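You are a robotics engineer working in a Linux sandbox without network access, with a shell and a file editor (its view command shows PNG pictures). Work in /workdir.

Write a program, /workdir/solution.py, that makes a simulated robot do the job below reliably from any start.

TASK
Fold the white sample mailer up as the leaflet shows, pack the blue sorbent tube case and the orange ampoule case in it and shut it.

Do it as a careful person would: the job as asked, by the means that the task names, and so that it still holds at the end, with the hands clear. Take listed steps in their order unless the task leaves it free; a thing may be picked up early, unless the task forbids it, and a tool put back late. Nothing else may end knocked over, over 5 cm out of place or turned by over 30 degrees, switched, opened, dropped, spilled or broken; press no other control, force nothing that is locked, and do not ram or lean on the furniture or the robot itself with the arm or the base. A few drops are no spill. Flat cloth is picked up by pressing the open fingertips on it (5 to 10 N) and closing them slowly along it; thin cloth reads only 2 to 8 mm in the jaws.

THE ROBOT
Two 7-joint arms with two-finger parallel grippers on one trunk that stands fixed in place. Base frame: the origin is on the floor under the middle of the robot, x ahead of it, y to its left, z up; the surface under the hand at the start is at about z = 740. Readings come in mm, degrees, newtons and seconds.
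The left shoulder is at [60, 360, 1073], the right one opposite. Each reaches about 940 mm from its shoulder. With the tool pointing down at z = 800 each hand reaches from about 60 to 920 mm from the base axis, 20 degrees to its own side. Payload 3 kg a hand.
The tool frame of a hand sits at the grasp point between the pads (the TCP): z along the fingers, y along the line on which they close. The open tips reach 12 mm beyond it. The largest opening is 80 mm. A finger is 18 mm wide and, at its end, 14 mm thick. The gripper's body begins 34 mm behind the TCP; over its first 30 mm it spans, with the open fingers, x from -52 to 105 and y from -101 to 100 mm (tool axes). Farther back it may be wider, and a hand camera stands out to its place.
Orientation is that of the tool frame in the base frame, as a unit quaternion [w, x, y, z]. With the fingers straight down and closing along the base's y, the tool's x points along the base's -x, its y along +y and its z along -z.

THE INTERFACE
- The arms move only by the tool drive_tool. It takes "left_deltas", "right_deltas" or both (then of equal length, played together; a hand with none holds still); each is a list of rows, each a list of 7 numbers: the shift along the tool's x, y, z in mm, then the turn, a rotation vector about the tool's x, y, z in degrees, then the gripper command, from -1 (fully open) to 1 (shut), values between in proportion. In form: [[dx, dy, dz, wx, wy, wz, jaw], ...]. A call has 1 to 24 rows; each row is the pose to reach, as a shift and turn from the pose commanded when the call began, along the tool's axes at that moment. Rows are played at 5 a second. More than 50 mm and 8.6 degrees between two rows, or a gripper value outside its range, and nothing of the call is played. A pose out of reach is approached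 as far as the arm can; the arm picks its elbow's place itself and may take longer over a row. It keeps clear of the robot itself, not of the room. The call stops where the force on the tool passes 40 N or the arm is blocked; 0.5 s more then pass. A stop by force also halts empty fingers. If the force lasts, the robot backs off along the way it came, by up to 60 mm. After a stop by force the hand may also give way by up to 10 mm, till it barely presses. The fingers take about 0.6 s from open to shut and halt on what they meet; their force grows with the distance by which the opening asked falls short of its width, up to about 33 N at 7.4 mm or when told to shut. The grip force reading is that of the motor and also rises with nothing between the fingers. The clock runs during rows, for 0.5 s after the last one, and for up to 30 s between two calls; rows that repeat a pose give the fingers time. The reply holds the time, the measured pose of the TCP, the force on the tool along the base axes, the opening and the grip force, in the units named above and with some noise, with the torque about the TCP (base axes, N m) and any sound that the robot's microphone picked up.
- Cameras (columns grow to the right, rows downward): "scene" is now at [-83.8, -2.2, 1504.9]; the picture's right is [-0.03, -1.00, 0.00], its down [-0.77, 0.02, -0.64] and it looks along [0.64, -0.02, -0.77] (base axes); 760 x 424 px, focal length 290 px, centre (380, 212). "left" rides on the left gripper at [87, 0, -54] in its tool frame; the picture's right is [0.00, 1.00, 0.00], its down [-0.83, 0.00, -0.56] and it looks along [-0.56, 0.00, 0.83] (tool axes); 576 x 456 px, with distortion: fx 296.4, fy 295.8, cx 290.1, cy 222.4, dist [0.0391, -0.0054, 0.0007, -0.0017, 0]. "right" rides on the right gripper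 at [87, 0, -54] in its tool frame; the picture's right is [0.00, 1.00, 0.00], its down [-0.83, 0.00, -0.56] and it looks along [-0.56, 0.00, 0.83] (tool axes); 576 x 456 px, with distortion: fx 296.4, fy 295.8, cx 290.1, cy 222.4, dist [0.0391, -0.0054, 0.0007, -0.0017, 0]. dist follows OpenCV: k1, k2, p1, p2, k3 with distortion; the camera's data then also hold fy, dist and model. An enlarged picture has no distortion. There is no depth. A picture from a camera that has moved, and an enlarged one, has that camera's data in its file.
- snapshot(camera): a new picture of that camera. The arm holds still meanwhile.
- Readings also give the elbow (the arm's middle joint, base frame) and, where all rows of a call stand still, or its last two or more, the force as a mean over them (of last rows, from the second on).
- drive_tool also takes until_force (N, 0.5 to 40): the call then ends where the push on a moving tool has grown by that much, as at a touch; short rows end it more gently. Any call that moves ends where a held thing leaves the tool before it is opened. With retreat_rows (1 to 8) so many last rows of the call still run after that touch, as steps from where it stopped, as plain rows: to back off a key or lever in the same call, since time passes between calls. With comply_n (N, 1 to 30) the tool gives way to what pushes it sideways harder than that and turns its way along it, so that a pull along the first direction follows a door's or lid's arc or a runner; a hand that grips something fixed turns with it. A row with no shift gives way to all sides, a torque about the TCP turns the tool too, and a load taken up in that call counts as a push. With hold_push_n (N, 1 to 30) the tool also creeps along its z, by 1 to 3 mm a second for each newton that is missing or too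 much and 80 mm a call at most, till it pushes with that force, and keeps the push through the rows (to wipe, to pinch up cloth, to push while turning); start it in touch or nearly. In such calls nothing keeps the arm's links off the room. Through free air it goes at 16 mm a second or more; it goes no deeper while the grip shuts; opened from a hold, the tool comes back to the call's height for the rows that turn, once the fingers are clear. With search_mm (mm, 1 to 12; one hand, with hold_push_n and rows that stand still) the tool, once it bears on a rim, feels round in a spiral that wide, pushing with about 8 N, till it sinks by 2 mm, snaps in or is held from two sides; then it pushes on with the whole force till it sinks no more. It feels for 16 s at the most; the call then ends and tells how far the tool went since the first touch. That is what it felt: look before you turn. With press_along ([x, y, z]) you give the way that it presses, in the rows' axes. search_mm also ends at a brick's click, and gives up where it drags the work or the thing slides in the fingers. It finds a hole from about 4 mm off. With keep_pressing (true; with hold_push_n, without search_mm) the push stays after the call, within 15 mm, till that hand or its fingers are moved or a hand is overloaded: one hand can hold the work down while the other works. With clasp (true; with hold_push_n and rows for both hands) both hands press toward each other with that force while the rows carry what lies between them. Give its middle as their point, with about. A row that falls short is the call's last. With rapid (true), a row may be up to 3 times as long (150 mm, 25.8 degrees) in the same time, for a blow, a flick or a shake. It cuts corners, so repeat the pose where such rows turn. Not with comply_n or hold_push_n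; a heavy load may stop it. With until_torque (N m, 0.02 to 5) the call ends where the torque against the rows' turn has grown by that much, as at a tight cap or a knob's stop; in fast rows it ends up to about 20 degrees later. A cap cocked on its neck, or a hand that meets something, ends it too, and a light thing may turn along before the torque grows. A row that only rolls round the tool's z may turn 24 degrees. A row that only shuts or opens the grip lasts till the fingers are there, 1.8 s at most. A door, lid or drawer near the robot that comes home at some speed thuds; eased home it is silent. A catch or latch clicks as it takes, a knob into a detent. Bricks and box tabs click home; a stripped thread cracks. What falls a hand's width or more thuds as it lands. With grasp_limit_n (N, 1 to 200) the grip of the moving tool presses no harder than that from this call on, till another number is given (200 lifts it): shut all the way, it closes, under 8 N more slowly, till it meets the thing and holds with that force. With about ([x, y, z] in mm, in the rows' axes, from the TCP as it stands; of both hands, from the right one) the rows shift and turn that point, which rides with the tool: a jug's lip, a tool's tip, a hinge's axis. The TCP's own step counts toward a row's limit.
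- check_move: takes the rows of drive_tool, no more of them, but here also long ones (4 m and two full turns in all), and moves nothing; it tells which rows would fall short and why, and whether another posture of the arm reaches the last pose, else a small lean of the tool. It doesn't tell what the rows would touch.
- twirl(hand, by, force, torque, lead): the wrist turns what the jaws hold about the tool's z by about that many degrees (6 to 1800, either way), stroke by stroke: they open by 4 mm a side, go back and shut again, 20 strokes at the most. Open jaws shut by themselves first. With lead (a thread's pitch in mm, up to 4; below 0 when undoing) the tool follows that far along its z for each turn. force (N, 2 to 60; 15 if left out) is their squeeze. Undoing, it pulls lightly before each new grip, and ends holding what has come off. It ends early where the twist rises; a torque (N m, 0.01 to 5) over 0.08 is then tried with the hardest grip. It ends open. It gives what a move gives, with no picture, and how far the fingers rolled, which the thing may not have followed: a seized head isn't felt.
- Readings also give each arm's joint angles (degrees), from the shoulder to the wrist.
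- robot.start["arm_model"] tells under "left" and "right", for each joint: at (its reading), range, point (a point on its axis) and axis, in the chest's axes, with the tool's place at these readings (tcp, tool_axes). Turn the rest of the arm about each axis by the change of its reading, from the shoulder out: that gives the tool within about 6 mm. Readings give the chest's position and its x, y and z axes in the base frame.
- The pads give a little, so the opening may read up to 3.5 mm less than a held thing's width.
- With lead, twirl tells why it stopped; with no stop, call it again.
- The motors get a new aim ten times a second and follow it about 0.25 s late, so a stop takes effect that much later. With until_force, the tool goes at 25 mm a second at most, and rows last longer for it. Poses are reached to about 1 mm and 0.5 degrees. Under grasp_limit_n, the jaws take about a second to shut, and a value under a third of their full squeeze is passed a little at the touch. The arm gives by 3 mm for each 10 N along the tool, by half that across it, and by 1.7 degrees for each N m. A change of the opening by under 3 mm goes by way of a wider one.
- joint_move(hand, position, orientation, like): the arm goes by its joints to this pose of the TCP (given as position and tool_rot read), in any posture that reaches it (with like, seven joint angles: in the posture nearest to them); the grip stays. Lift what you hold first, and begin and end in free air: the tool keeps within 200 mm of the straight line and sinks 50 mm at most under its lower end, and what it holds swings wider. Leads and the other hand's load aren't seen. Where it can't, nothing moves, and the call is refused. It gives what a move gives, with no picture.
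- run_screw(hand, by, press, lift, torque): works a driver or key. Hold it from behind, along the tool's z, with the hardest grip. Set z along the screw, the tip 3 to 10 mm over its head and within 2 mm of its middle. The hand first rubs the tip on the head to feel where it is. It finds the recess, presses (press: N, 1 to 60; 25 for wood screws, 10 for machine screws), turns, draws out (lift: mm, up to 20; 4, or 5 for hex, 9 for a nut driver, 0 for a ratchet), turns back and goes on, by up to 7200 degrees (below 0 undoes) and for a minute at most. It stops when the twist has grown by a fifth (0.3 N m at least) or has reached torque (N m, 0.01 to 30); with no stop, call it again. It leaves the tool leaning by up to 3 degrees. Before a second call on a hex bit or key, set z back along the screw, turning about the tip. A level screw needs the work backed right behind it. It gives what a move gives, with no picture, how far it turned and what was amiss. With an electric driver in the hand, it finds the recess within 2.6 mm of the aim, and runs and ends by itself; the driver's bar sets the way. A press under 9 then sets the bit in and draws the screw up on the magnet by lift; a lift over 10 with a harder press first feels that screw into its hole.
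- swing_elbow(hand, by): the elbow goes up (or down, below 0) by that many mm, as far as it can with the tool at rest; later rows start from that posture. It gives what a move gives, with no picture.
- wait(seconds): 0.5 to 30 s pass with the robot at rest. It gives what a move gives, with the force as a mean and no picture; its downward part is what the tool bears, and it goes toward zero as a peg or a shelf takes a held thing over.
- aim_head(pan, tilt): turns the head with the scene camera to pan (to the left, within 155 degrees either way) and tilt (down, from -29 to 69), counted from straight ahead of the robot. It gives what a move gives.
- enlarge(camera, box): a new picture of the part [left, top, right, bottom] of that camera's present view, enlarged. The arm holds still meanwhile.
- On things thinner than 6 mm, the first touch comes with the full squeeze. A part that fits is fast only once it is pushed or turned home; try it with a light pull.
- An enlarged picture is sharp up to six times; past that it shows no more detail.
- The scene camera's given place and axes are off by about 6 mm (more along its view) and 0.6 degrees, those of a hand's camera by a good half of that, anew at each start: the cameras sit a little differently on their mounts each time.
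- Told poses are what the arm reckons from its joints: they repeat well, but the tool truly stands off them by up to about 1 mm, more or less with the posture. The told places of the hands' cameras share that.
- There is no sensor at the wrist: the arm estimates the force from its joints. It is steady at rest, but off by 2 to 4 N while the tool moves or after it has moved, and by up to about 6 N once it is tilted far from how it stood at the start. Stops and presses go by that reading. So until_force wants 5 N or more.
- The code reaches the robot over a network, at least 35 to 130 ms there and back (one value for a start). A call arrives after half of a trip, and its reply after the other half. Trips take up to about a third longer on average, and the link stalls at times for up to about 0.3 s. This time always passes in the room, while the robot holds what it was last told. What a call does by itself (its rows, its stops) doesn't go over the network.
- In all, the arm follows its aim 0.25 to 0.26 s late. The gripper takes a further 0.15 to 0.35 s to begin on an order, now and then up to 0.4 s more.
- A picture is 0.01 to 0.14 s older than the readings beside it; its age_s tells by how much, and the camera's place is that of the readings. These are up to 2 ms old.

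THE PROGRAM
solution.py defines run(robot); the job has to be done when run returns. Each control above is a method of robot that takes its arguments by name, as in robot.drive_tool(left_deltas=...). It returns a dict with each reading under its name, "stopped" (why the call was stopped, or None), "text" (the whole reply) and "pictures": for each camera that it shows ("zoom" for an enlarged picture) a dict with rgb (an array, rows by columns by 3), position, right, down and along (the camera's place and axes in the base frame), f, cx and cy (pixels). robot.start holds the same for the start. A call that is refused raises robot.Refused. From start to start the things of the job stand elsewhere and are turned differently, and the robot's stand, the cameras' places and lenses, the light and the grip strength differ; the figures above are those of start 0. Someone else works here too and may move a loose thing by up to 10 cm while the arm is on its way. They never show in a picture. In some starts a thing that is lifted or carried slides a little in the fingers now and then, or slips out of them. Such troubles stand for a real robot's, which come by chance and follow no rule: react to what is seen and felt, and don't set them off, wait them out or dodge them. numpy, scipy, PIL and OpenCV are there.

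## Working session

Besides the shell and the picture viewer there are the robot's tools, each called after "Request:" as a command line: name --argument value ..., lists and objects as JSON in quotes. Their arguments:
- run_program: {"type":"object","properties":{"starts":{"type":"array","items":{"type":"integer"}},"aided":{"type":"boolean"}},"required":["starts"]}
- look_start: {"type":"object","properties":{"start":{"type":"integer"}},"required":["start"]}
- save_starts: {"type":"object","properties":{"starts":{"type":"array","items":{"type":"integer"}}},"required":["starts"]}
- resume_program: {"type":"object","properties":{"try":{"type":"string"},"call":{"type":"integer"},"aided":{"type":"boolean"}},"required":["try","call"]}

Start 0 reads:
t: 0.0
left_position: [515.3, 269.9, 989.3]
left_tool_rot: [0.0, 0.0, 1.0, 0.0]
left_force: [0.0, 0.0, 0.0]
left_ft_torque: [0.0, 0.0, 0.0]
left_finger_gap: 80.0
left_grip_force: 0.2
left_joint angles: [6.3, -7.8, 4.9, 140.7, 0.9, 47.1, 10.5]
left_elbow: [97.0, 349.1, 1396.8]
right_position: [602.0, -243.0, 1049.3]
right_tool_rot: [-0.001, 0.0, 1.0, 0.0]
right_force: [0.0, 0.0, 0.0]
right_ft_torque: [0.0, 0.0, 0.0]
right_finger_gap: 80.0
right_grip_force: 0.1
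right_joint angles: [7.3, 2.4, 4.9, 118.9, -0.2, 58.9, 12.4]
right_elbow: [153.9, -341.1, 1385.0]
chest position: [0.0, -0.0, 1072.9]
chest axes: [[1.0, 0.0004, 0.0], [-0.0004, 1.0, 0.0], [0.0, 0.0, 1.0]]
head pan, tilt: [-1.5, 50.5]
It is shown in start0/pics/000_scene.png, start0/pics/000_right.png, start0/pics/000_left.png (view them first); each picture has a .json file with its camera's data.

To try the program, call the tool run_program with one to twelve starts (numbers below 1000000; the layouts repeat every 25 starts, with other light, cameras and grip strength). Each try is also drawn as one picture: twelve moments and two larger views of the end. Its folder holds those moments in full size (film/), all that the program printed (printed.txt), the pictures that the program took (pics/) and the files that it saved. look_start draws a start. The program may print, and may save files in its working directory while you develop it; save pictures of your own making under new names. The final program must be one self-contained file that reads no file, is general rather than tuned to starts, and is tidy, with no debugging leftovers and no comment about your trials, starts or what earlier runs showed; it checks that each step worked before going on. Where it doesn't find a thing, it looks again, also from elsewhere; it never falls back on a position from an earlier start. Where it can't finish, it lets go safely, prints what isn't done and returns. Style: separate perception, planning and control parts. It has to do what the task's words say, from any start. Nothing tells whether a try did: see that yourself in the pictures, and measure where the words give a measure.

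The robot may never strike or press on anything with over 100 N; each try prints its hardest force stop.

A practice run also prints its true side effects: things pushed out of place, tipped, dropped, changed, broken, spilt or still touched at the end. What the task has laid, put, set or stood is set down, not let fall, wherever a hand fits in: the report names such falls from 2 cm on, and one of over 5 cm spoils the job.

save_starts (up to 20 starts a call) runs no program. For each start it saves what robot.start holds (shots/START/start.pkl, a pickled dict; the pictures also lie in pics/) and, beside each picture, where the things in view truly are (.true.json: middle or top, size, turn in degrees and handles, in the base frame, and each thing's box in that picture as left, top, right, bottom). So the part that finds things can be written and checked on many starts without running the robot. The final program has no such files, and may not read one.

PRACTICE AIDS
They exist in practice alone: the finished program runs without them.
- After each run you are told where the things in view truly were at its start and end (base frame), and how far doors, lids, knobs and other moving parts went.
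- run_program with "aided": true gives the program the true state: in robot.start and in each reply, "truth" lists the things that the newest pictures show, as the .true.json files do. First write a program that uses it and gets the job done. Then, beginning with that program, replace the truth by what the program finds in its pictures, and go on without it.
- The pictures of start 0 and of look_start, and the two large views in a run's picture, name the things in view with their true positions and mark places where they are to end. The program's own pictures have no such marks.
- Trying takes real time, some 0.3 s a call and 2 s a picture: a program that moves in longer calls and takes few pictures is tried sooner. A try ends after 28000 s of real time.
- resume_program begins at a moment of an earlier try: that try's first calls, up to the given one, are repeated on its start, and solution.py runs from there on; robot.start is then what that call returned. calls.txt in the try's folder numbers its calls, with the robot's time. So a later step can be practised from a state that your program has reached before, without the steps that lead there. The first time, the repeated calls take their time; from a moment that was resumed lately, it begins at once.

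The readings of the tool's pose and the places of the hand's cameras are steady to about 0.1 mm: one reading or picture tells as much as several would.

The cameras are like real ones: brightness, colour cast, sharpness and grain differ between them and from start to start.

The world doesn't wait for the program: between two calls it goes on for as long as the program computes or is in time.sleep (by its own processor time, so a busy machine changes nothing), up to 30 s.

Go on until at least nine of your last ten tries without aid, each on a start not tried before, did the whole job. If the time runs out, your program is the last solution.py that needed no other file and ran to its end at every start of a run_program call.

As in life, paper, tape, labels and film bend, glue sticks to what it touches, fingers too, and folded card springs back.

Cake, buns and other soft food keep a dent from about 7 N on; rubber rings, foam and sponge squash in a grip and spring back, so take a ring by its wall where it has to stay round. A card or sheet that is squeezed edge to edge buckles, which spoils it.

```bash
cd /workdir; ls -laR . | head -50; cat start0/pics/*.json; nproc; free -g; python3 -c "import numpy, scipy, cv2, PIL; print(numpy.__version__, scipy.__version__, cv2.__version__, PIL.__version__)"; python3 --version
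```

```text
.:
total 16
drwxr-xr-x  4 agent agent 4096 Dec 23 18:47 .
drwxr-xr-x 22 root  root  4096 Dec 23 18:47 ..
drwxr-xr-x  2 agent agent 4096 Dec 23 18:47 pics
drwxr-xr-x  3 agent agent 4096 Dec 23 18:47 start0

./pics:
total 8
drwxr-xr-x 2 agent agent 4096 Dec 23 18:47 .
drwxr-xr-x 4 agent agent 4096 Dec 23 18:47 ..

./start0:
total 12
drwxr-xr-x 3 agent agent 4096 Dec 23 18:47 .
drwxr-xr-x 4 agent agent 4096 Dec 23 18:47 ..
drwxr-xr-x 2 agent agent 4096 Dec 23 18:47 pics

./start0/pics:
total 1240
drwxr-xr-x 2 agent agent   4096 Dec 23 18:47 .
drwxr-xr-x 3 agent agent   4096 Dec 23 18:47 ..
-rw-r--r-- 1 agent agent    273 Jan  1  1970 000_left.json
-rw-r--r-- 1 agent agent 369153 Jan  1  1970 000_left.png
-rw-r--r-- 1 agent agent    275 Jan  1  1970 000_right.json
-rw-r--r-- 1 agent agent 365717 Jan  1  1970 000_right.png
-rw-r--r-- 1 agent agent    195 Jan  1  1970 000_scene.json
-rw-r--r-- 1 agent agent 507081 Jan  1  1970 000_scene.png
{"position": [428.7, 270.7, 1043.1], "right": [0.0009, 1.0, -0.001], "down": [0.8269, -0.0002, 0.5623], "along": [0.5623, -0.0013, -0.8269], "f": 296.4, "cx": 290.1, "cy": 222.4, "fy": 295.8, "dist": [0.0391, -0.0054, 0.0007, -0.0017, 0], "model": "radial", "age_s": 0.036}{"position": [515.3, -243.0, 1101.8], "right": [0.0014, 1.0, -0.0014], "down": [0.8282, -0.0004, 0.5604], "along": [0.5604, -0.0018, -0.8282], "f": 296.4, "cx": 290.1, "cy": 222.4, "fy": 295.8, "dist": [0.0391, -0.0054, 0.0007, -0.0017, 0], "model": "radial", "age_s": 0.033}{"position": [-83.8, -2.2, 1504.9], "right": [-0.0263, -0.9997, 0.0], "down": [-0.7714, 0.0203, -0.636], "along": [0.6358, -0.0167, -0.7716], "f": 289.9, "cx": 380.0, "cy": 212.0, "age_s": 0.029}2
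               total        used        free      shared  buff/cache   available
Mem:               3           0           3           0           0           3
Swap:              0           0           0
2.3.5 1.16.1 4.12.0 12.3.0
Python 3.13.15
```

View /workdir/start0/pics/000_scene.png

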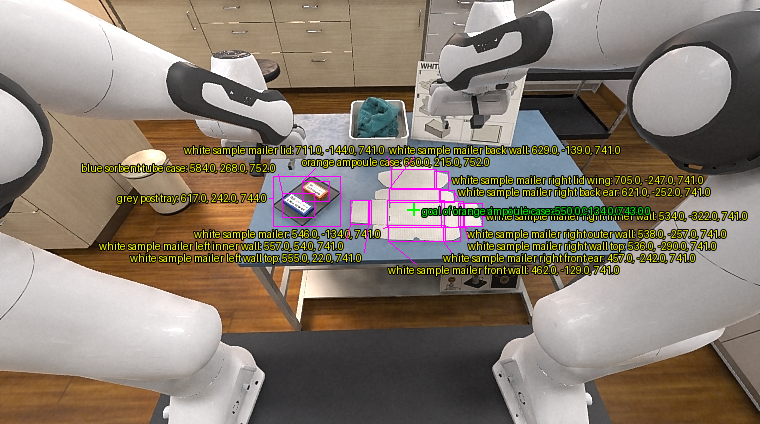

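View /workdir/start0/pics/000_right.png

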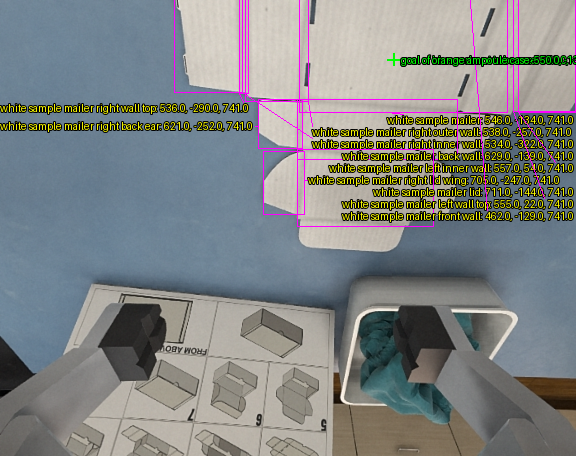

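View /workdir/start0/pics/000_left.png

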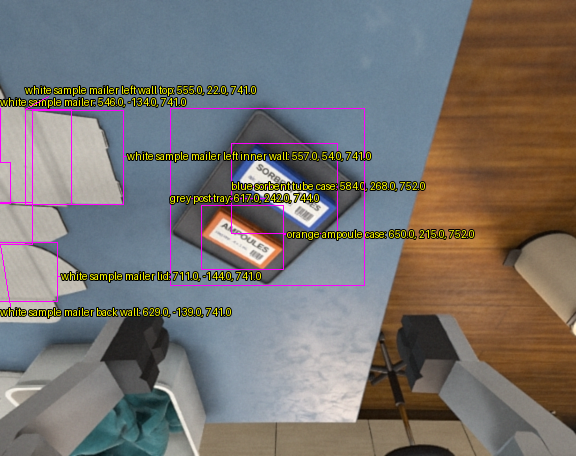

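Request:
save_starts --starts '[0,1,2,3,4,5,6,7,8,9,10,11,12,13,14,15,16,17,18,19]'

```text
shots/0: start.pkl, pics/000_scene.true.json, pics/000_right.true.json, pics/000_left.true.json
shots/1: start.pkl, pics/000_scene.true.json, pics/000_right.true.json, pics/000_left.true.json
shots/2: start.pkl, pics/000_scene.true.json, pics/000_right.true.json, pics/000_left.true.json
shots/3: start.pkl, pics/000_scene.true.json, pics/000_right.true.json, pics/000_left.true.json
shots/4: start.pkl, pics/000_scene.true.json, pics/000_right.true.json, pics/000_left.true.json
shots/5: start.pkl, pics/000_scene.true.json, pics/000_right.true.json, pics/000_left.true.json
shots/6: start.pkl, pics/000_scene.true.json, pics/000_right.true.json, pics/000_left.true.json
shots/7: start.pkl, pics/000_scene.true.json, pics/000_right.true.json, pics/000_left.true.json
shots/8: start.pkl, pics/000_scene.true.json, pics/000_right.true.json, pics/000_left.true.json
shots/9: start.pkl, pics/000_scene.true.json, pics/000_right.true.json, pics/000_left.true.json
shots/10: start.pkl, pics/000_scene.true.json, pics/000_right.true.json, pics/000_left.true.json
shots/11: start.pkl, pics/000_scene.true.json, pics/000_right.true.json, pics/000_left.true.json
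shots/12: start.pkl, pics/000_scene.true.json, pics/000_right.true.json, pics/000_left.true.json
shots/13: start.pkl, pics/000_scene.true.json, pics/000_right.true.json, pics/000_left.true.json
shots/14: start.pkl, pics/000_scene.true.json, pics/000_right.true.json, pics/000_left.true.json
shots/15: start.pkl, pics/000_scene.true.json, pics/000_right.true.json, pics/000_left.true.json
shots/16: start.pkl, pics/000_scene.true.json, pics/000_right.true.json, pics/000_left.true.json
shots/17: start.pkl, pics/000_scene.true.json, pics/000_right.true.json, pics/000_left.true.json
shots/18: start.pkl, pics/000_scene.true.json, pics/000_right.true.json, pics/000_left.true.json
shots/19: start.pkl, pics/000_scene.true.json, pics/000_right.true.json, pics/000_left.true.json
```

```bash
cd /workdir; ls shots shots/0 shots/0/pics; cat shots/0/pics/*scene*.true.json
```

```text
shots:
0
1
10
11
12
13
14
15
16
17
18
19
2
3
4
5
6
7
8
9

shots/0:
pics
start.pkl

shots/0/pics:
000_left.json
000_left.png
000_left.true.json
000_right.json
000_right.png
000_right.true.json
000_scene.json
000_scene.png
000_scene.true.json
{"time_s": 0.0, "things": [{"name": "white sample mailer", "centre": [546.0, -134.0, 741.0], "size": [186.0, 108.0, 3.0], "yaw": -93.0, "tilt": 0, "foot_top_z": [740.0, 743.0], "box": [387, 200, 444, 227]}, {"name": "blue sorbent tube case", "centre": [584.0, 268.0, 752.0], "size": [112.0, 46.0, 16.0], "yaw": 52.0, "tilt": 0, "foot_top_z": [744.0, 760.0], "box": [282, 193, 314, 217]}, {"name": "white sample mailer inside", "top": [550.0, -134.0, 743.0], "size": [142.0, 81.0], "yaw": -93.0}, {"name": "orange ampoule case", "centre": [650.0, 215.0, 752.0], "size": [90.0, 44.0, 16.0], "yaw": 52.0, "tilt": 0, "foot_top_z": [744.0, 760.0], "box": [302, 181, 329, 201]}, {"name":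 "grey post tray", "centre": [617.0, 242.0, 744.0], "size": [150.0, 190.0, 9.0], "yaw": 52.0, "tilt": 0, "foot_top_z": [740.0, 749.0], "box": [273, 176, 340, 226]}, {"name": "white sample mailer right back ear", "centre": [621.0, -252.0, 741.0], "handles": [[616.0, -270.0, 741.0]], "moves": "turns", "axis": [-1.0, 0.06, 0.0], "pivot": [624.0, -229.0, 741.0], "now": 0.0, "shut_open": [90.0, 0.0], "box": [439, 190, 454, 202]}, {"name": "white sample mailer right outer wall", "centre": [538.0, -257.0, 741.0], "moves": "turns", "axis": [-1.0, 0.06, 0.0], "pivot": [540.0, -227.0, 741.0], "now": -0.0, "shut_open": [90.0, 0.0], "box": [441, 201, 463, 227]}, {"name": "white sample mailer right wall top", "centre": [536.0, -290.0, 741.0], "moves": "turns", "axis": [-1.0, 0.06, 0.0], "pivot": [536.0, -286.0, 741.0], "now": 0.0, "shut_open": [90.0, 0.0], "box": [458, 203, 464, 226]}, {"name": "white sample mailer right lid wing", "centre": [705.0, -247.0, 741.0], "handles": [[715.0, -268.0, 741.0]], "moves": "turns", "axis": [-1.0, 0.06, 0.0], "pivot": [704.0, -226.0, 741.0], "now": 0.0, "shut_open": [90.0, 0.0], "box": [434, 171, 448, 189]}, {"name": "white sample mailer right inner wall", "centre": [534.0, -322.0, 741.0], "handles": [[533.0, -343.0, 741.0]], "moves": "turns", "axis": [-1.0, 0.06, 0.0], "pivot": [536.0, -293.0, 741.0], "now": 0.0, "shut_open": [90.0, 0.0], "box": [460, 203, 482, 226]}, {"name": "white sample mailer back wall", "centre": [629.0, -139.0, 741.0], "moves": "turns", "axis": [-0.06, -1.0, 0.0], "pivot": [599.0, -137.0, 741.0], "now": -0.0, "shut_open": [90.0, 0.0], "box": [389, 188, 440, 202]}, {"name": "white sample mailer left inner wall", "centre": [557.0, 54.0, 741.0], "handles": [[558.0, 75.0, 741.0]], "moves": "turns", "axis": [1.0, -0.06, 0.0], "pivot":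 [555.0, 25.0, 741.0], "now": 0.0, "shut_open": [90.0, 0.0], "box": [350, 200, 369, 224]}, {"name": "white sample mailer right front ear", "centre": [457.0, -242.0, 741.0], "handles": [[459.0, -261.0, 741.0]], "moves": "turns", "axis": [-1.0, 0.06, 0.0], "pivot": [456.0, -219.0, 741.0], "now": -0.0, "shut_open": [90.0, 0.0], "box": [443, 227, 460, 241]}, {"name": "white sample mailer lid", "centre": [711.0, -144.0, 741.0], "moves": "turns", "axis": [-0.06, -1.0, 0.0], "pivot": [658.0, -141.0, 741.0], "now": -0.0, "shut_open": [90.0, 0.0], "box": [391, 169, 436, 189]}, {"name": "white sample mailer left wall top", "centre": [555.0, 22.0, 741.0], "moves": "turns", "axis": [1.0, -0.06, 0.0], "pivot": [555.0, 18.0, 741.0], "now": 0.0, "shut_open": [90.0, 0.0], "box": [368, 200, 371, 224]}, {"name": "white sample mailer front wall", "centre": [462.0, -129.0, 741.0], "moves": "turns", "axis": [0.06, 1.0, 0.0], "pivot": [492.0, -131.0, 741.0], "now": 0.0, "shut_open": [90.0, 0.0], "box": [388, 225, 445, 241]}]}
```

Request:
save_starts --starts '[20,21,22,23,24]'

```text
shots/20: start.pkl, pics/000_scene.true.json, pics/000_right.true.json, pics/000_left.true.json
shots/21: start.pkl, pics/000_scene.true.json, pics/000_right.true.json, pics/000_left.true.json
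shots/22: start.pkl, pics/000_scene.true.json, pics/000_right.true.json, pics/000_left.true.json
shots/23: start.pkl, pics/000_scene.true.json, pics/000_right.true.json, pics/000_left.true.json
shots/24: start.pkl, pics/000_scene.true.json, pics/000_right.true.json, pics/000_left.true.json
```

```bash
cd /workdir; python3 -c "
import json,pickle
for s in range(20):
    T={}
    for c in ['scene','left','right']:
        for t in json.load(open(f'shots/{s}/pics/000_{c}.true.json'))['things']:
            T[t['name']]=t
    print(s, *[ (T[n]['centre'],T[n]['size'],T[n]['yaw']) if n in T else None for n in ['white sample mailer','blue sorbent tube case','orange ampoule case','grey post tray']])
    print('    ', [n for n in T if 'mailer' not in n])
d=pickle.load(open('shots/0/start.pkl','rb'))
for k,v in d.items():
    if k!='pictures': print(k, v)
print({k:{a:(b if a!='rgb' else b.shape) for a,b in v.items()} for k,v in d['pictures'].items()})
"
python3 -c "
from PIL import Image
im=Image.new('RGB',(380*5,260*4))
for s in range(20):
    a=Image.open(f'/workdir/shots/{s}/pics/000_scene.png').crop((190,40,570,300))
    im.paste(a,((s%5)*380,(s//5)*260))
im.save('/workdir/ov.png')
"
```

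```text
0 ([546.0, -134.0, 741.0], [186.0, 108.0, 3.0], -93.0) ([584.0, 268.0, 752.0], [112.0, 46.0, 16.0], 52.0) ([650.0, 215.0, 752.0], [90.0, 44.0, 16.0], 52.0) ([617.0, 242.0, 744.0], [150.0, 190.0, 9.0], 52.0)
     ['blue sorbent tube case', 'orange ampoule case', 'grey post tray']
1 ([599.0, -113.0, 741.0], [186.0, 108.0, 3.0], -38.0) ([733.0, 247.0, 752.0], [112.0, 46.0, 16.0], 61.0) ([807.0, 207.0, 752.0], [90.0, 44.0, 16.0], 61.0) None
     ['blue sorbent tube case', 'orange ampoule case']
2 ([743.0, -148.0, 741.0], [186.0, 108.0, 3.0], 135.0) ([854.0, 158.0, 752.0], [112.0, 46.0, 16.0], -109.0) ([774.0, 186.0, 752.0], [90.0, 44.0, 16.0], -109.0) ([814.0, 172.0, 744.0], [150.0, 190.0, 9.0], -109.0)
     ['blue sorbent tube case', 'orange ampoule case', 'grey post tray']
3 ([459.0, -218.0, 741.0], [186.0, 108.0, 3.0], -77.0) ([623.0, 193.0, 752.0], [112.0, 46.0, 16.0], 58.0) ([695.0, 149.0, 752.0], [90.0, 44.0, 16.0], 58.0) ([659.0, 171.0, 744.0], [150.0, 190.0, 9.0], 58.0)
     ['blue sorbent tube case', 'orange ampoule case', 'grey post tray']
4 ([624.0, -329.0, 741.0], [186.0, 108.0, 3.0], -76.0) ([772.0, 163.0, 752.0], [112.0, 46.0, 16.0], -60.0) ([699.0, 122.0, 752.0], [90.0, 44.0, 16.0], -60.0) ([736.0, 143.0, 744.0], [150.0, 190.0, 9.0], -60.0)
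     ['blue sorbent tube case', 'orange ampoule case', 'grey post tray']
5 ([583.0, -155.0, 741.0], [186.0, 108.0, 3.0], -101.0) ([673.0, 170.0, 752.0], [112.0, 46.0, 16.0], -141.0) ([621.0, 236.0, 752.0], [90.0, 44.0, 16.0], -141.0) ([647.0, 203.0, 744.0], [150.0, 190.0, 9.0], -141.0)
     ['blue sorbent tube case', 'orange ampoule case', 'grey post tray']
6 ([611.0, -169.0, 741.0], [186.0, 108.0, 3.0], -94.0) ([616.0, 188.0, 752.0], [112.0, 46.0, 16.0], -2.0) ([613.0, 104.0, 752.0], [90.0, 44.0, 16.0], -2.0) ([614.0, 146.0, 744.0], [150.0, 190.0, 9.0], -2.0)
     ['blue sorbent tube case', 'orange ampoule case', 'grey post tray']
7 ([647.0, -219.0, 741.0], [186.0, 108.0, 3.0], -127.0) ([854.0, 98.0, 752.0], [112.0, 46.0, 16.0], -101.0) ([771.0, 114.0, 752.0], [90.0, 44.0, 16.0], -101.0) ([812.0, 106.0, 744.0], [150.0, 190.0, 9.0], -101.0)
     ['blue sorbent tube case', 'orange ampoule case', 'grey post tray']
8 ([468.0, -181.0, 741.0], [186.0, 108.0, 3.0], -79.0) ([657.0, 95.0, 752.0], [112.0, 46.0, 16.0], -132.0) ([595.0, 152.0, 752.0], [90.0, 44.0, 16.0], -132.0) ([626.0, 123.0, 744.0], [150.0, 190.0, 9.0], -132.0)
     ['blue sorbent tube case', 'orange ampoule case', 'grey post tray']
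9 ([589.0, -195.0, 741.0], [186.0, 108.0, 3.0], -106.0) ([642.0, 120.0, 752.0], [112.0, 46.0, 16.0], -73.0) ([561.0, 96.0, 752.0], [90.0, 44.0, 16.0], -73.0) ([602.0, 108.0, 744.0], [150.0, 190.0, 9.0], -73.0)
     ['blue sorbent tube case', 'orange ampoule case', 'grey post tray']
10 ([654.0, -156.0, 741.0], [186.0, 108.0, 3.0], 167.0) ([716.0, 184.0, 752.0], [112.0, 46.0, 16.0], 71.0) ([796.0, 157.0, 752.0], [90.0, 44.0, 16.0], 71.0) None
     ['blue sorbent tube case', 'orange ampoule case']
11 ([608.0, -311.0, 741.0], [186.0, 108.0, 3.0], -167.0) ([604.0, 18.0, 752.0], [112.0, 46.0, 16.0], -43.0) ([546.0, -43.0, 752.0], [90.0, 44.0, 16.0], -43.0) ([575.0, -12.0, 744.0], [150.0, 190.0, 9.0], -43.0)
     ['blue sorbent tube case', 'orange ampoule case', 'grey post tray']
12 ([565.0, -275.0, 741.0], [186.0, 108.0, 3.0], -46.0) ([511.0, 80.0, 752.0], [112.0, 46.0, 16.0], 150.0) ([552.0, 153.0, 752.0], [90.0, 44.0, 16.0], 150.0) ([532.0, 117.0, 744.0], [150.0, 190.0, 9.0], 150.0)
     ['blue sorbent tube case', 'orange ampoule case', 'grey post tray']
13 ([537.0, -208.0, 741.0], [186.0, 108.0, 3.0], -105.0) ([835.0, 170.0, 752.0], [112.0, 46.0, 16.0], -98.0) ([752.0, 182.0, 752.0], [90.0, 44.0, 16.0], -98.0) ([794.0, 176.0, 744.0], [150.0, 190.0, 9.0], -98.0)
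     ['blue sorbent tube case', 'orange ampoule case', 'grey post tray']
14 ([552.0, -309.0, 741.0], [186.0, 108.0, 3.0], -110.0) ([606.0, 127.0, 752.0], [112.0, 46.0, 16.0], 73.0) ([687.0, 103.0, 752.0], [90.0, 44.0, 16.0], 73.0) None
     ['blue sorbent tube case', 'orange ampoule case']
15 ([525.0, -219.0, 741.0], [186.0, 108.0, 3.0], -87.0) ([715.0, 107.0, 752.0], [112.0, 46.0, 16.0], -98.0) ([631.0, 119.0, 752.0], [90.0, 44.0, 16.0], -98.0) ([673.0, 113.0, 744.0], [150.0, 190.0, 9.0], -98.0)
     ['blue sorbent tube case', 'orange ampoule case', 'grey post tray']
16 ([607.0, -187.0, 741.0], [186.0, 108.0, 3.0], 161.0) ([688.0, 91.0, 752.0], [112.0, 46.0, 16.0], -83.0) ([604.0, 81.0, 752.0], [90.0, 44.0, 16.0], -83.0) ([646.0, 86.0, 744.0], [150.0, 190.0, 9.0], -83.0)
     ['blue sorbent tube case', 'orange ampoule case', 'grey post tray']
17 ([765.0, -27.0, 741.0], [186.0, 108.0, 3.0], 90.0) ([621.0, 294.0, 752.0], [112.0, 46.0, 16.0], -8.0) ([609.0, 211.0, 752.0], [90.0, 44.0, 16.0], -8.0) ([615.0, 252.0, 744.0], [150.0, 190.0, 9.0], -8.0)
     ['blue sorbent tube case', 'orange ampoule case', 'grey post tray']
18 ([619.0, -254.0, 741.0], [186.0, 108.0, 3.0], -34.0) ([744.0, 225.0, 752.0], [112.0, 46.0, 16.0], -34.0) ([696.0, 156.0, 752.0], [90.0, 44.0, 16.0], -34.0) ([720.0, 191.0, 744.0], [150.0, 190.0, 9.0], -34.0)
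     ['blue sorbent tube case', 'orange ampoule case', 'grey post tray']
19 ([693.0, -111.0, 741.0], [186.0, 108.0, 3.0], 126.0) ([621.0, 149.0, 752.0], [112.0, 46.0, 16.0], 166.0) ([642.0, 230.0, 752.0], [90.0, 44.0, 16.0], 166.0) ([632.0, 190.0, 744.0], [150.0, 190.0, 9.0], 166.0)
     ['blue sorbent tube case', 'orange ampoule case', 'grey post tray']
stopped None
text t: 0.0
left_position: [515.3, 269.9, 989.3]
left_tool_rot: [0.0, 0.0, 1.0, 0.0]
left_force: [0.0, 0.0, 0.0]
left_ft_torque: [0.0, 0.0, 0.0]
left_finger_gap: 80.0
left_grip_force: 0.2
left_joint angles: [6.3, -7.8, 4.9, 140.7, 0.9, 47.1, 10.5]
left_elbow: [97.0, 349.1, 1396.8]
right_position: [602.0, -243.0, 1049.3]
right_tool_rot: [-0.001, 0.0, 1.0, 0.0]
right_force: [0.0, 0.0, 0.0]
right_ft_torque: [0.0, 0.0, 0.0]
right_finger_gap: 80.0
right_grip_force: 0.1
right_joint angles: [7.3, 2.4, 4.9, 118.9, -0.2, 58.9, 12.4]
right_elbow: [153.9, -341.1, 1385.0]
chest position: [0.0, -0.0, 1072.9]
chest axes: [[1.0, 0.0004, 0.0], [-0.0004, 1.0, 0.0], [0.0, 0.0, 1.0]]
head pan, tilt: [-1.5, 50.5]
t 0.0
left_position [515.3, 269.9, 989.3]
left_tool_rot [0.0, 0.0, 1.0, 0.0]
left_force [0.0, 0.0, 0.0]
left_ft_torque [0.0, 0.0, 0.0]
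left_finger_gap 80.0
left_grip_force 0.2
left_joint angles [6.3, -7.8, 4.9, 140.7, 0.9, 47.1, 10.5]
left_elbow [97.0, 349.1, 1396.8]
right_position [602.0, -243.0, 1049.3]
right_tool_rot [-0.001, 0.0, 1.0, 0.0]
right_force [0.0, 0.0, 0.0]
right_ft_torque [0.0, 0.0, 0.0]
right_finger_gap 80.0
right_grip_force 0.1
right_joint angles [7.3, 2.4, 4.9, 118.9, -0.2, 58.9, 12.4]
right_elbow [153.9, -341.1, 1385.0]
chest position [0.0, -0.0, 1072.9]
chest axes [[1.0, 0.0004, 0.0], [-0.0004, 1.0, 0.0], [0.0, 0.0, 1.0]]
head pan, tilt [-1.5, 50.5]
arm_model {'left': {'at': [6.26, -7.84, 4.95, 140.71, 0.92, 47.11, 10.55], 'range': [[-164.0, 164.0], [-99.0, 99.0], [-164.0, 164.0], [6.0, 174.0], [-164.0, 164.0], [-33.0, 179.0], [-209.0, 119.0]], 'point': [[60.0, 360.0, 0.0], [60.0, 360.0, 0.0], [17.2, 364.7, 313.0], [97.3, 348.8, 324.3], [428.8, 285.8, 123.3], [428.8, 285.8, 123.3], [515.3, 269.7, 16.3]], 'axis': [[0.0, 0.0, -1.0], [0.109, 0.994, 0.0], [0.1356, -0.0149, -0.9907], [0.1935, 0.981, 0.0118], [-0.7202, 0.1339, 0.6807], [0.1828, 0.9831, 0.0], [0.0002, -0.0001, 1.0]], 'slides': [False, False, False, False, False, False, False], 'tcp': [515.3, 269.7, -83.7], 'tool_axes': [[-1.0, -0.0002, 0.0002], [-0.0002, 1.0, 0.0001], [-0.0002, 0.0001, -1.0]]}, 'right': {'at': [7.32, 2.41, 4.9, 118.86, -0.24, 58.87, 12.36], 'range': [[-164.0, 164.0], [-99.0, 99.0], [-164.0, 164.0], [6.0, 174.0], [-164.0, 164.0], [-33.0, 179.0], [-209.0, 119.0]], 'point': [[60.0, -360.0, 0.0], [60.0, -360.0, 0.0], [73.2, -358.3, 315.7], [153.8, -340.9, 312.3], [516.3, -261.9, 183.5], [516.3, -261.9, 183.5], [602.0, -243.2, 76.3]], 'axis': [[0.0, 0.0, 1.0], [-0.1274, 0.9919, 0.0], [0.0417, 0.0054, 0.9991], [-0.2115, 0.9774, 0.0036], [0.8351, 0.1826, -0.519], [-0.2136, 0.9769, 0.0], [-0.0024, -0.0005, -1.0]],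 'slides': [False, False, False, False, False, False, False], 'tcp': [601.8, -243.2, -23.7], 'tool_axes': [[-1.0, 0.0005, 0.0024], [0.0005, 1.0, -0.0005], [-0.0024, -0.0005, -1.0]]}}
{'scene': {'position': array([ -83.8,   -2.2, 1504.9]), 'right': array([-0.0263, -0.9997,  0.    ]), 'down': array([-0.7714,  0.0203, -0.636 ]), 'along': array([ 0.6358, -0.0167, -0.7716]), 'f': 289.9, 'cx': 380.0, 'cy': 212.0, 'age_s': 0.029, 'rgb': (424, 760, 3)}, 'right': {'position': array([ 515.3, -243. , 1101.8]), 'right': array([ 0.0014,  1.    , -0.0014]), 'down': array([ 8.282e-01, -4.000e-04,  5.604e-01]), 'along': array([ 0.5604, -0.0018, -0.8282]), 'f': 296.4, 'cx': 290.1, 'cy': 222.4, 'fy': 295.8, 'dist': array([ 0.0391, -0.0054,  0.0007, -0.0017,  0.    ]), 'model': 'radial', 'age_s': 0.033, 'rgb': (456, 576, 3)}, 'left': {'position': array([ 428.7,  270.7, 1043.1]), 'right': array([ 9.e-04,  1.e+00, -1.e-03]), 'down': array([ 8.269e-01, -2.000e-04,  5.623e-01]), 'along': array([ 0.5623, -0.0013, -0.8269]), 'f': 296.4, 'cx': 290.1, 'cy': 222.4, 'fy': 295.8, 'dist': array([ 0.0391, -0.0054,  0.0007, -0.0017,  0.    ]), 'model': 'radial', 'age_s': 0.036, 'rgb': (456, 576, 3)}}
```

View /workdir/ov.png

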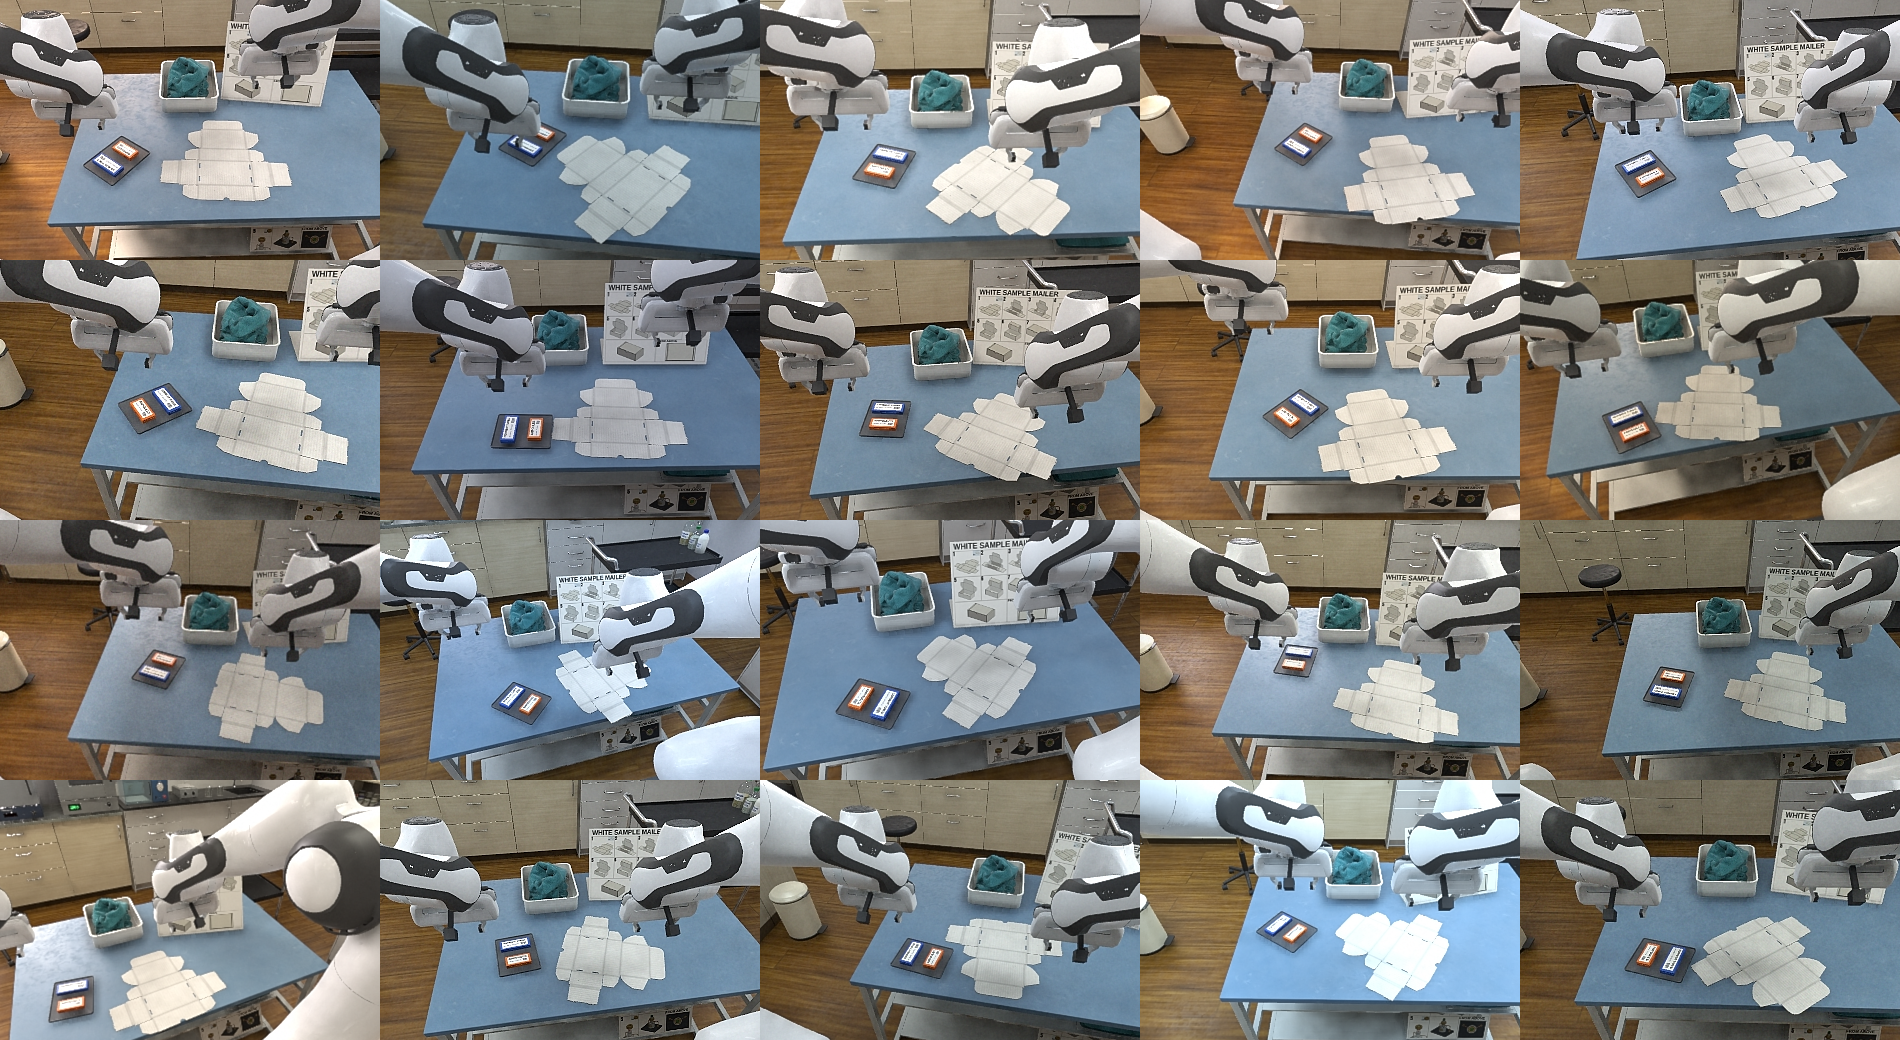

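```bash
cd /workdir; python3 -c "
import json,pickle
for s in range(20,25):
    T={}
    for c in ['scene','left','right']:
        for t in json.load(open(f'shots/{s}/pics/000_{c}.true.json'))['things']:
            T[t['name']]=t
    print(s, *[ (T[n]['centre'],T[n]['size'],T[n]['yaw']) if n in T else None for n in ['white sample mailer','blue sorbent tube case','orange ampoule case','grey post tray']])
for s in range(25):
    d=pickle.load(open(f'shots/{s}/start.pkl','rb'))
    print(s,d['left_position'],d['left_tool_rot'],d['right_position'],d['right_tool_rot'],d['chest position'],d['head pan, tilt'],d['pictures']['scene']['f'])
import numpy as np
P={}
for s in range(25):
    T={}
    for c in ['scene','left','right']:
        for t in json.load(open(f'shots/{s}/pics/000_{c}.true.json'))['things']:
            T[t['name']]=t
    m=T['white sample mailer']; a=np.radians(m['yaw'])
    R=np.array([[np.cos(a),-np.sin(a),0],[np.sin(a),np.cos(a),0],[0,0,1]])
    for n,t in T.items():
        if 'pivot' in t:
            P.setdefault(n,[]).append(np.r_[(np.array(t['centre'])-m['centre'])@R,(np.array(t['pivot'])-m['centre'])@R,(np.array(t.get('handles',[t['centre']])[0])-m['centre'])@R,np.array(t['axis'])@R,t['shut_open']])
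np.set_printoptions(precision=1,suppress=True,linewidth=200)
for n in sorted(P): print(n[20:].ljust(20),len(P[n]),np.mean(P[n],0))
"
cat > solution.py <<'E'
import numpy as np
def run(robot):
    r=robot.drive_tool(right_deltas=[[0,-40*(i+1),0,0,0,0,-1] for i in range(8)])
    print(r['text'])
    print(r.keys(), r['pictures'].keys())
    robot.enlarge(camera='scene',box=[400,50,540,150])
    robot.enlarge(camera='scene',box=[405,55,470,105])
    robot.enlarge(camera='scene',box=[460,55,525,105])
    robot.enlarge(camera='scene',box=[405,95,470,145])
    robot.enlarge(camera='scene',box=[460,95,525,145])
    robot.enlarge(camera='scene',box=[340,150,490,250])
    r=robot.drive_tool(right_deltas=[[0,40*(i+1),0,0,0,0,-1] for i in range(8)])
    r=robot.drive_tool(right_deltas=[[0,0,0,0,-5*(i+1),0,-1] for i in range(8)])
    print(r['text'])
    robot.snapshot(camera='right')
    robot.enlarge(camera='right',box=[70,100,370,330])
E
```

```text
20 ([624.0, -288.0, 741.0], [186.0, 108.0, 3.0], -122.0) ([645.0, 140.0, 752.0], [112.0, 46.0, 16.0], 48.0) ([707.0, 84.0, 752.0], [90.0, 44.0, 16.0], 48.0) ([676.0, 112.0, 744.0], [150.0, 190.0, 9.0], 48.0)
21 ([697.0, -268.0, 741.0], [186.0, 108.0, 3.0], 148.0) ([807.0, 69.0, 752.0], [112.0, 46.0, 16.0], -114.0) ([730.0, 103.0, 752.0], [90.0, 44.0, 16.0], -114.0) ([769.0, 86.0, 744.0], [150.0, 190.0, 9.0], -114.0)
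22 ([621.0, -141.0, 741.0], [186.0, 108.0, 3.0], -175.0) ([659.0, 68.0, 752.0], [112.0, 46.0, 16.0], 173.0) ([669.0, 151.0, 752.0], [90.0, 44.0, 16.0], 173.0) ([664.0, 109.0, 744.0], [150.0, 190.0, 9.0], 173.0)
23 ([501.0, -98.0, 741.0], [186.0, 108.0, 3.0], -86.0) ([554.0, 243.0, 752.0], [112.0, 46.0, 16.0], -80.0) ([471.0, 229.0, 752.0], [90.0, 44.0, 16.0], -80.0) ([512.0, 236.0, 744.0], [150.0, 190.0, 9.0], -80.0)
24 ([602.0, -186.0, 741.0], [186.0, 108.0, 3.0], -57.0) ([643.0, 133.0, 752.0], [112.0, 46.0, 16.0], 152.0) ([683.0, 207.0, 752.0], [90.0, 44.0, 16.0], 152.0) ([663.0, 170.0, 744.0], [150.0, 190.0, 9.0], 152.0)
0 [515.3, 269.9, 989.3] [0.0, 0.0, 1.0, 0.0] [602.0, -243.0, 1049.3] [-0.001, 0.0, 1.0, 0.0] [0.0, -0.0, 1072.9] [-1.5, 50.5] 289.9
1 [506.5, 242.2, 976.2] [0.0, 0.001, 1.0, 0.0] [647.4, -179.4, 1007.3] [0.0, 0.0, 1.0, 0.0] [-0.1, -0.1, 1072.9] [6.2, 46.5] 343.3
2 [579.4, 200.4, 1067.1] [0.0, 0.0, 1.0, 0.0] [506.0, -207.8, 1026.8] [0.0, 0.0, 1.0, 0.0] [-0.0, 0.0, 1073.1] [-2.3, 42.0] 350.9
3 [574.5, 209.5, 1045.2] [0.0, 0.0, 1.0, 0.0] [510.8, -345.1, 1028.5] [0.0, 0.0, 1.0, 0.0] [0.1, 0.2, 1073.0] [3.7, 51.4] 268.3
4 [603.8, 105.2, 1028.3] [0.0, 0.0, 1.0, 0.0] [571.0, -398.2, 977.1] [0.0, -0.001, 1.0, 0.0] [-0.1, 0.1, 1072.9] [-6.5, 44.5] 316.9
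5 [487.1, 211.6, 1046.3] [0.001, 0.001, 1.0, 0.001] [590.8, -296.0, 1024.8] [0.0, 0.0, 1.0, 0.0] [0.0, 0.0, 1073.0] [7.1, 49.3] 339.4
6 [549.8, 152.8, 999.2] [0.0, -0.001, 1.0, 0.0] [605.2, -274.6, 1077.8] [0.0, 0.0, 1.0, 0.0] [0.1, -0.0, 1073.1] [-0.3, 47.9] 316.7
7 [633.7, 203.9, 1015.2] [0.0, 0.0, 1.0, 0.0] [495.1, -332.3, 993.2] [0.0, 0.0, 1.0, 0.0] [-0.0, 0.0, 1073.1] [-7.4, 43.8] 332.2
8 [627.5, 208.6, 1070.4] [0.0, 0.0, 1.0, 0.0] [504.4, -325.9, 988.0] [0.001, -0.001, 1.0, 0.0] [-0.1, 0.0, 1073.0] [0.5, 50.6] 293.3
9 [561.4, 165.4, 1028.2] [0.0, -0.001, 1.0, 0.0] [458.7, -237.7, 1048.5] [0.0, 0.001, 1.0, 0.0] [0.1, 0.1, 1072.8] [-12.2, 50.3] 293.7
10 [600.7, 169.8, 1076.2] [0.0, -0.001, 1.0, 0.0] [593.9, -222.2, 973.0] [0.0, 0.0, 1.0, 0.0] [0.0, -0.0, 1073.1] [3.8, 46.3] 291.0
11 [677.9, 127.0, 1021.1] [0.0, -0.002, 1.0, 0.0] [404.1, -328.5, 994.4] [0.0, 0.0, 1.0, 0.0] [-0.0, -0.2, 1073.1] [-15.7, 47.4] 254.0
12 [594.1, 127.1, 1077.9] [0.0, 0.0, 1.0, 0.0] [545.1, -401.9, 989.9] [0.001, 0.0, 1.0, 0.0] [-0.1, -0.1, 1073.1] [-11.4, 50.9] 302.1
13 [567.8, 219.2, 1004.3] [0.0, -0.001, 1.0, 0.001] [471.2, -255.2, 1035.1] [0.0, 0.0, 1.0, 0.0] [-0.0, -0.1, 1072.9] [1.4, 47.4] 271.9
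14 [424.7, 568.2, 980.6] [0.0, -0.001, 1.0, 0.0] [540.0, -387.1, 979.7] [0.0, 0.0, 1.0, 0.0] [0.2, 0.0, 1073.0] [-3.5, 48.1] 271.4
15 [620.4, 226.9, 1030.0] [0.0, 0.001, 1.0, 0.001] [559.3, -303.0, 1029.5] [-0.001, 0.001, 1.0, 0.0] [0.1, 0.0, 1073.2] [-24.2, 40.9] 265.1
16 [500.2, 193.8, 1011.9] [0.0, -0.001, 1.0, 0.0] [459.2, -320.2, 992.8] [-0.001, -0.001, 1.0, 0.0] [-0.1, -0.1, 1073.0] [-8.3, 46.9] 279.0
17 [507.0, 324.1, 1007.6] [0.0, 0.0, 1.0, 0.0] [488.1, -174.9, 992.7] [0.0, 0.0, 1.0, 0.0] [-0.0, -0.0, 1073.0] [10.8, 45.3] 294.4
18 [595.0, 117.7, 1040.6] [0.0, 0.0, 1.0, 0.0] [501.7, -228.2, 1057.7] [0.0, 0.0, 1.0, 0.0] [0.1, 0.0, 1072.9] [1.1, 47.9] 288.9
19 [580.6, 250.9, 976.5] [0.0, 0.0, 1.0, 0.0] [534.7, -255.2, 1068.9] [0.0, 0.0, 1.0, 0.0] [-0.2, 0.1, 1072.9] [1.7, 46.0] 324.6
20 [559.9, 103.2, 1035.0] [0.0, -0.001, 1.0, 0.0] [435.5, -306.4, 1061.6] [-0.001, 0.004, 1.0, 0.002] [-0.1, -0.1, 1072.9] [-12.8, 47.7] 284.4
21 [633.7, 190.5, 1035.6] [0.0, 0.0, 1.0, -0.001] [567.7, -396.0, 993.3] [0.0, -0.001, 1.0, 0.0] [0.0, -0.2, 1073.0] [-11.0, 44.5] 324.6
22 [555.4, 141.1, 1006.1] [0.0, 0.0, 1.0, 0.0] [565.8, -237.0, 1068.1] [0.0, 0.0, 1.0, 0.001] [-0.0, 0.1, 1073.1] [5.5, 49.1] 310.9
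23 [582.5, 235.2, 1072.9] [0.0, 0.0, 1.0, 0.0] [608.9, -232.1, 1038.7] [0.0, -0.001, 1.0, 0.0] [-0.1, 0.2, 1072.9] [-2.3, 52.3] 346.9
24 [647.6, 250.5, 1034.9] [0.0, 0.0, 1.0, 0.0] [569.1, -271.8, 981.5] [0.0, -0.001, 1.0, 0.0] [0.0, -0.0, 1072.9] [-3.5, 48.0] 349.6
back wall            25 [-0.  83.6  0.  -0.  54.   0.  -0.  83.6  0.   1.  -0.   0.  90.   0. ]
front wall           20 [  0.  -83.2   0.   -0.1 -54.    0.    0.  -83.2   0.   -1.   -0.    0.   90.    0. ]
left back ear        16 [-113.6   82.1    0.   -90.    84.2    0.  -131.9   78.2    0.     0.     1.     0.    90.     0. ]
left front ear       13 [-113.5  -82.5    0.   -89.7  -84.3    0.  -131.8  -78.6    0.    -0.     1.     0.    90.     0. ]
left inner wall      9 [-188.    -0.3    0.  -159.    -0.1    0.  -209.3   -0.1    0.     0.     1.     0.    90.     0. ]
left lid wing        8 [-103.4  166.     0.   -81.7  163.8    0.  -123.7  176.8    0.     0.     1.     0.    90.     0. ]
left outer wall      16 [-123.1   -0.1    0.   -93.2    0.     0.  -123.1   -0.1    0.    -0.     1.     0.    90.     0. ]
left wall top        9 [-155.8   -0.4    0.  -152.3   -0.3    0.  -155.8   -0.4    0.    -0.     1.     0.    90.     0. ]
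lid                  17 [  0.2 165.5   0.    0.2 113.    0.    0.2 165.5   0.    1.   -0.    0.   90.    0. ]
right back ear       24 [113.5  82.1   0.   89.9  84.3   0.  131.9  78.2   0.   -0.   -1.    0.   90.    0. ]
right front ear      23 [113.6 -82.2   0.   89.9 -84.3   0.  131.9 -78.2   0.    0.   -1.    0.   90.    0. ]
right inner wall     24 [188.1  -0.1   0.  159.2   0.    0.  209.5  -0.1   0.   -0.   -1.    0.   90.    0. ]
right lid wing       17 [103.9 165.8   0.   82.4 163.6   0.  124.4 176.6   0.   -0.   -1.    0.   90.    0. ]
right outer wall     23 [122.9   0.    0.   93.4  -0.    0.  122.9   0.    0.   -0.   -1.    0.   90.    0. ]
right wall top       23 [155.9  -0.    0.  152.3  -0.1   0.  155.9  -0.    0.   -0.   -1.    0.   90.    0. ]
tuck flap            11 [  0.3 243.6   0.    0.2 217.7   0.    0.1 261.8   0.    1.   -0.    0.   90.    0. ]
```

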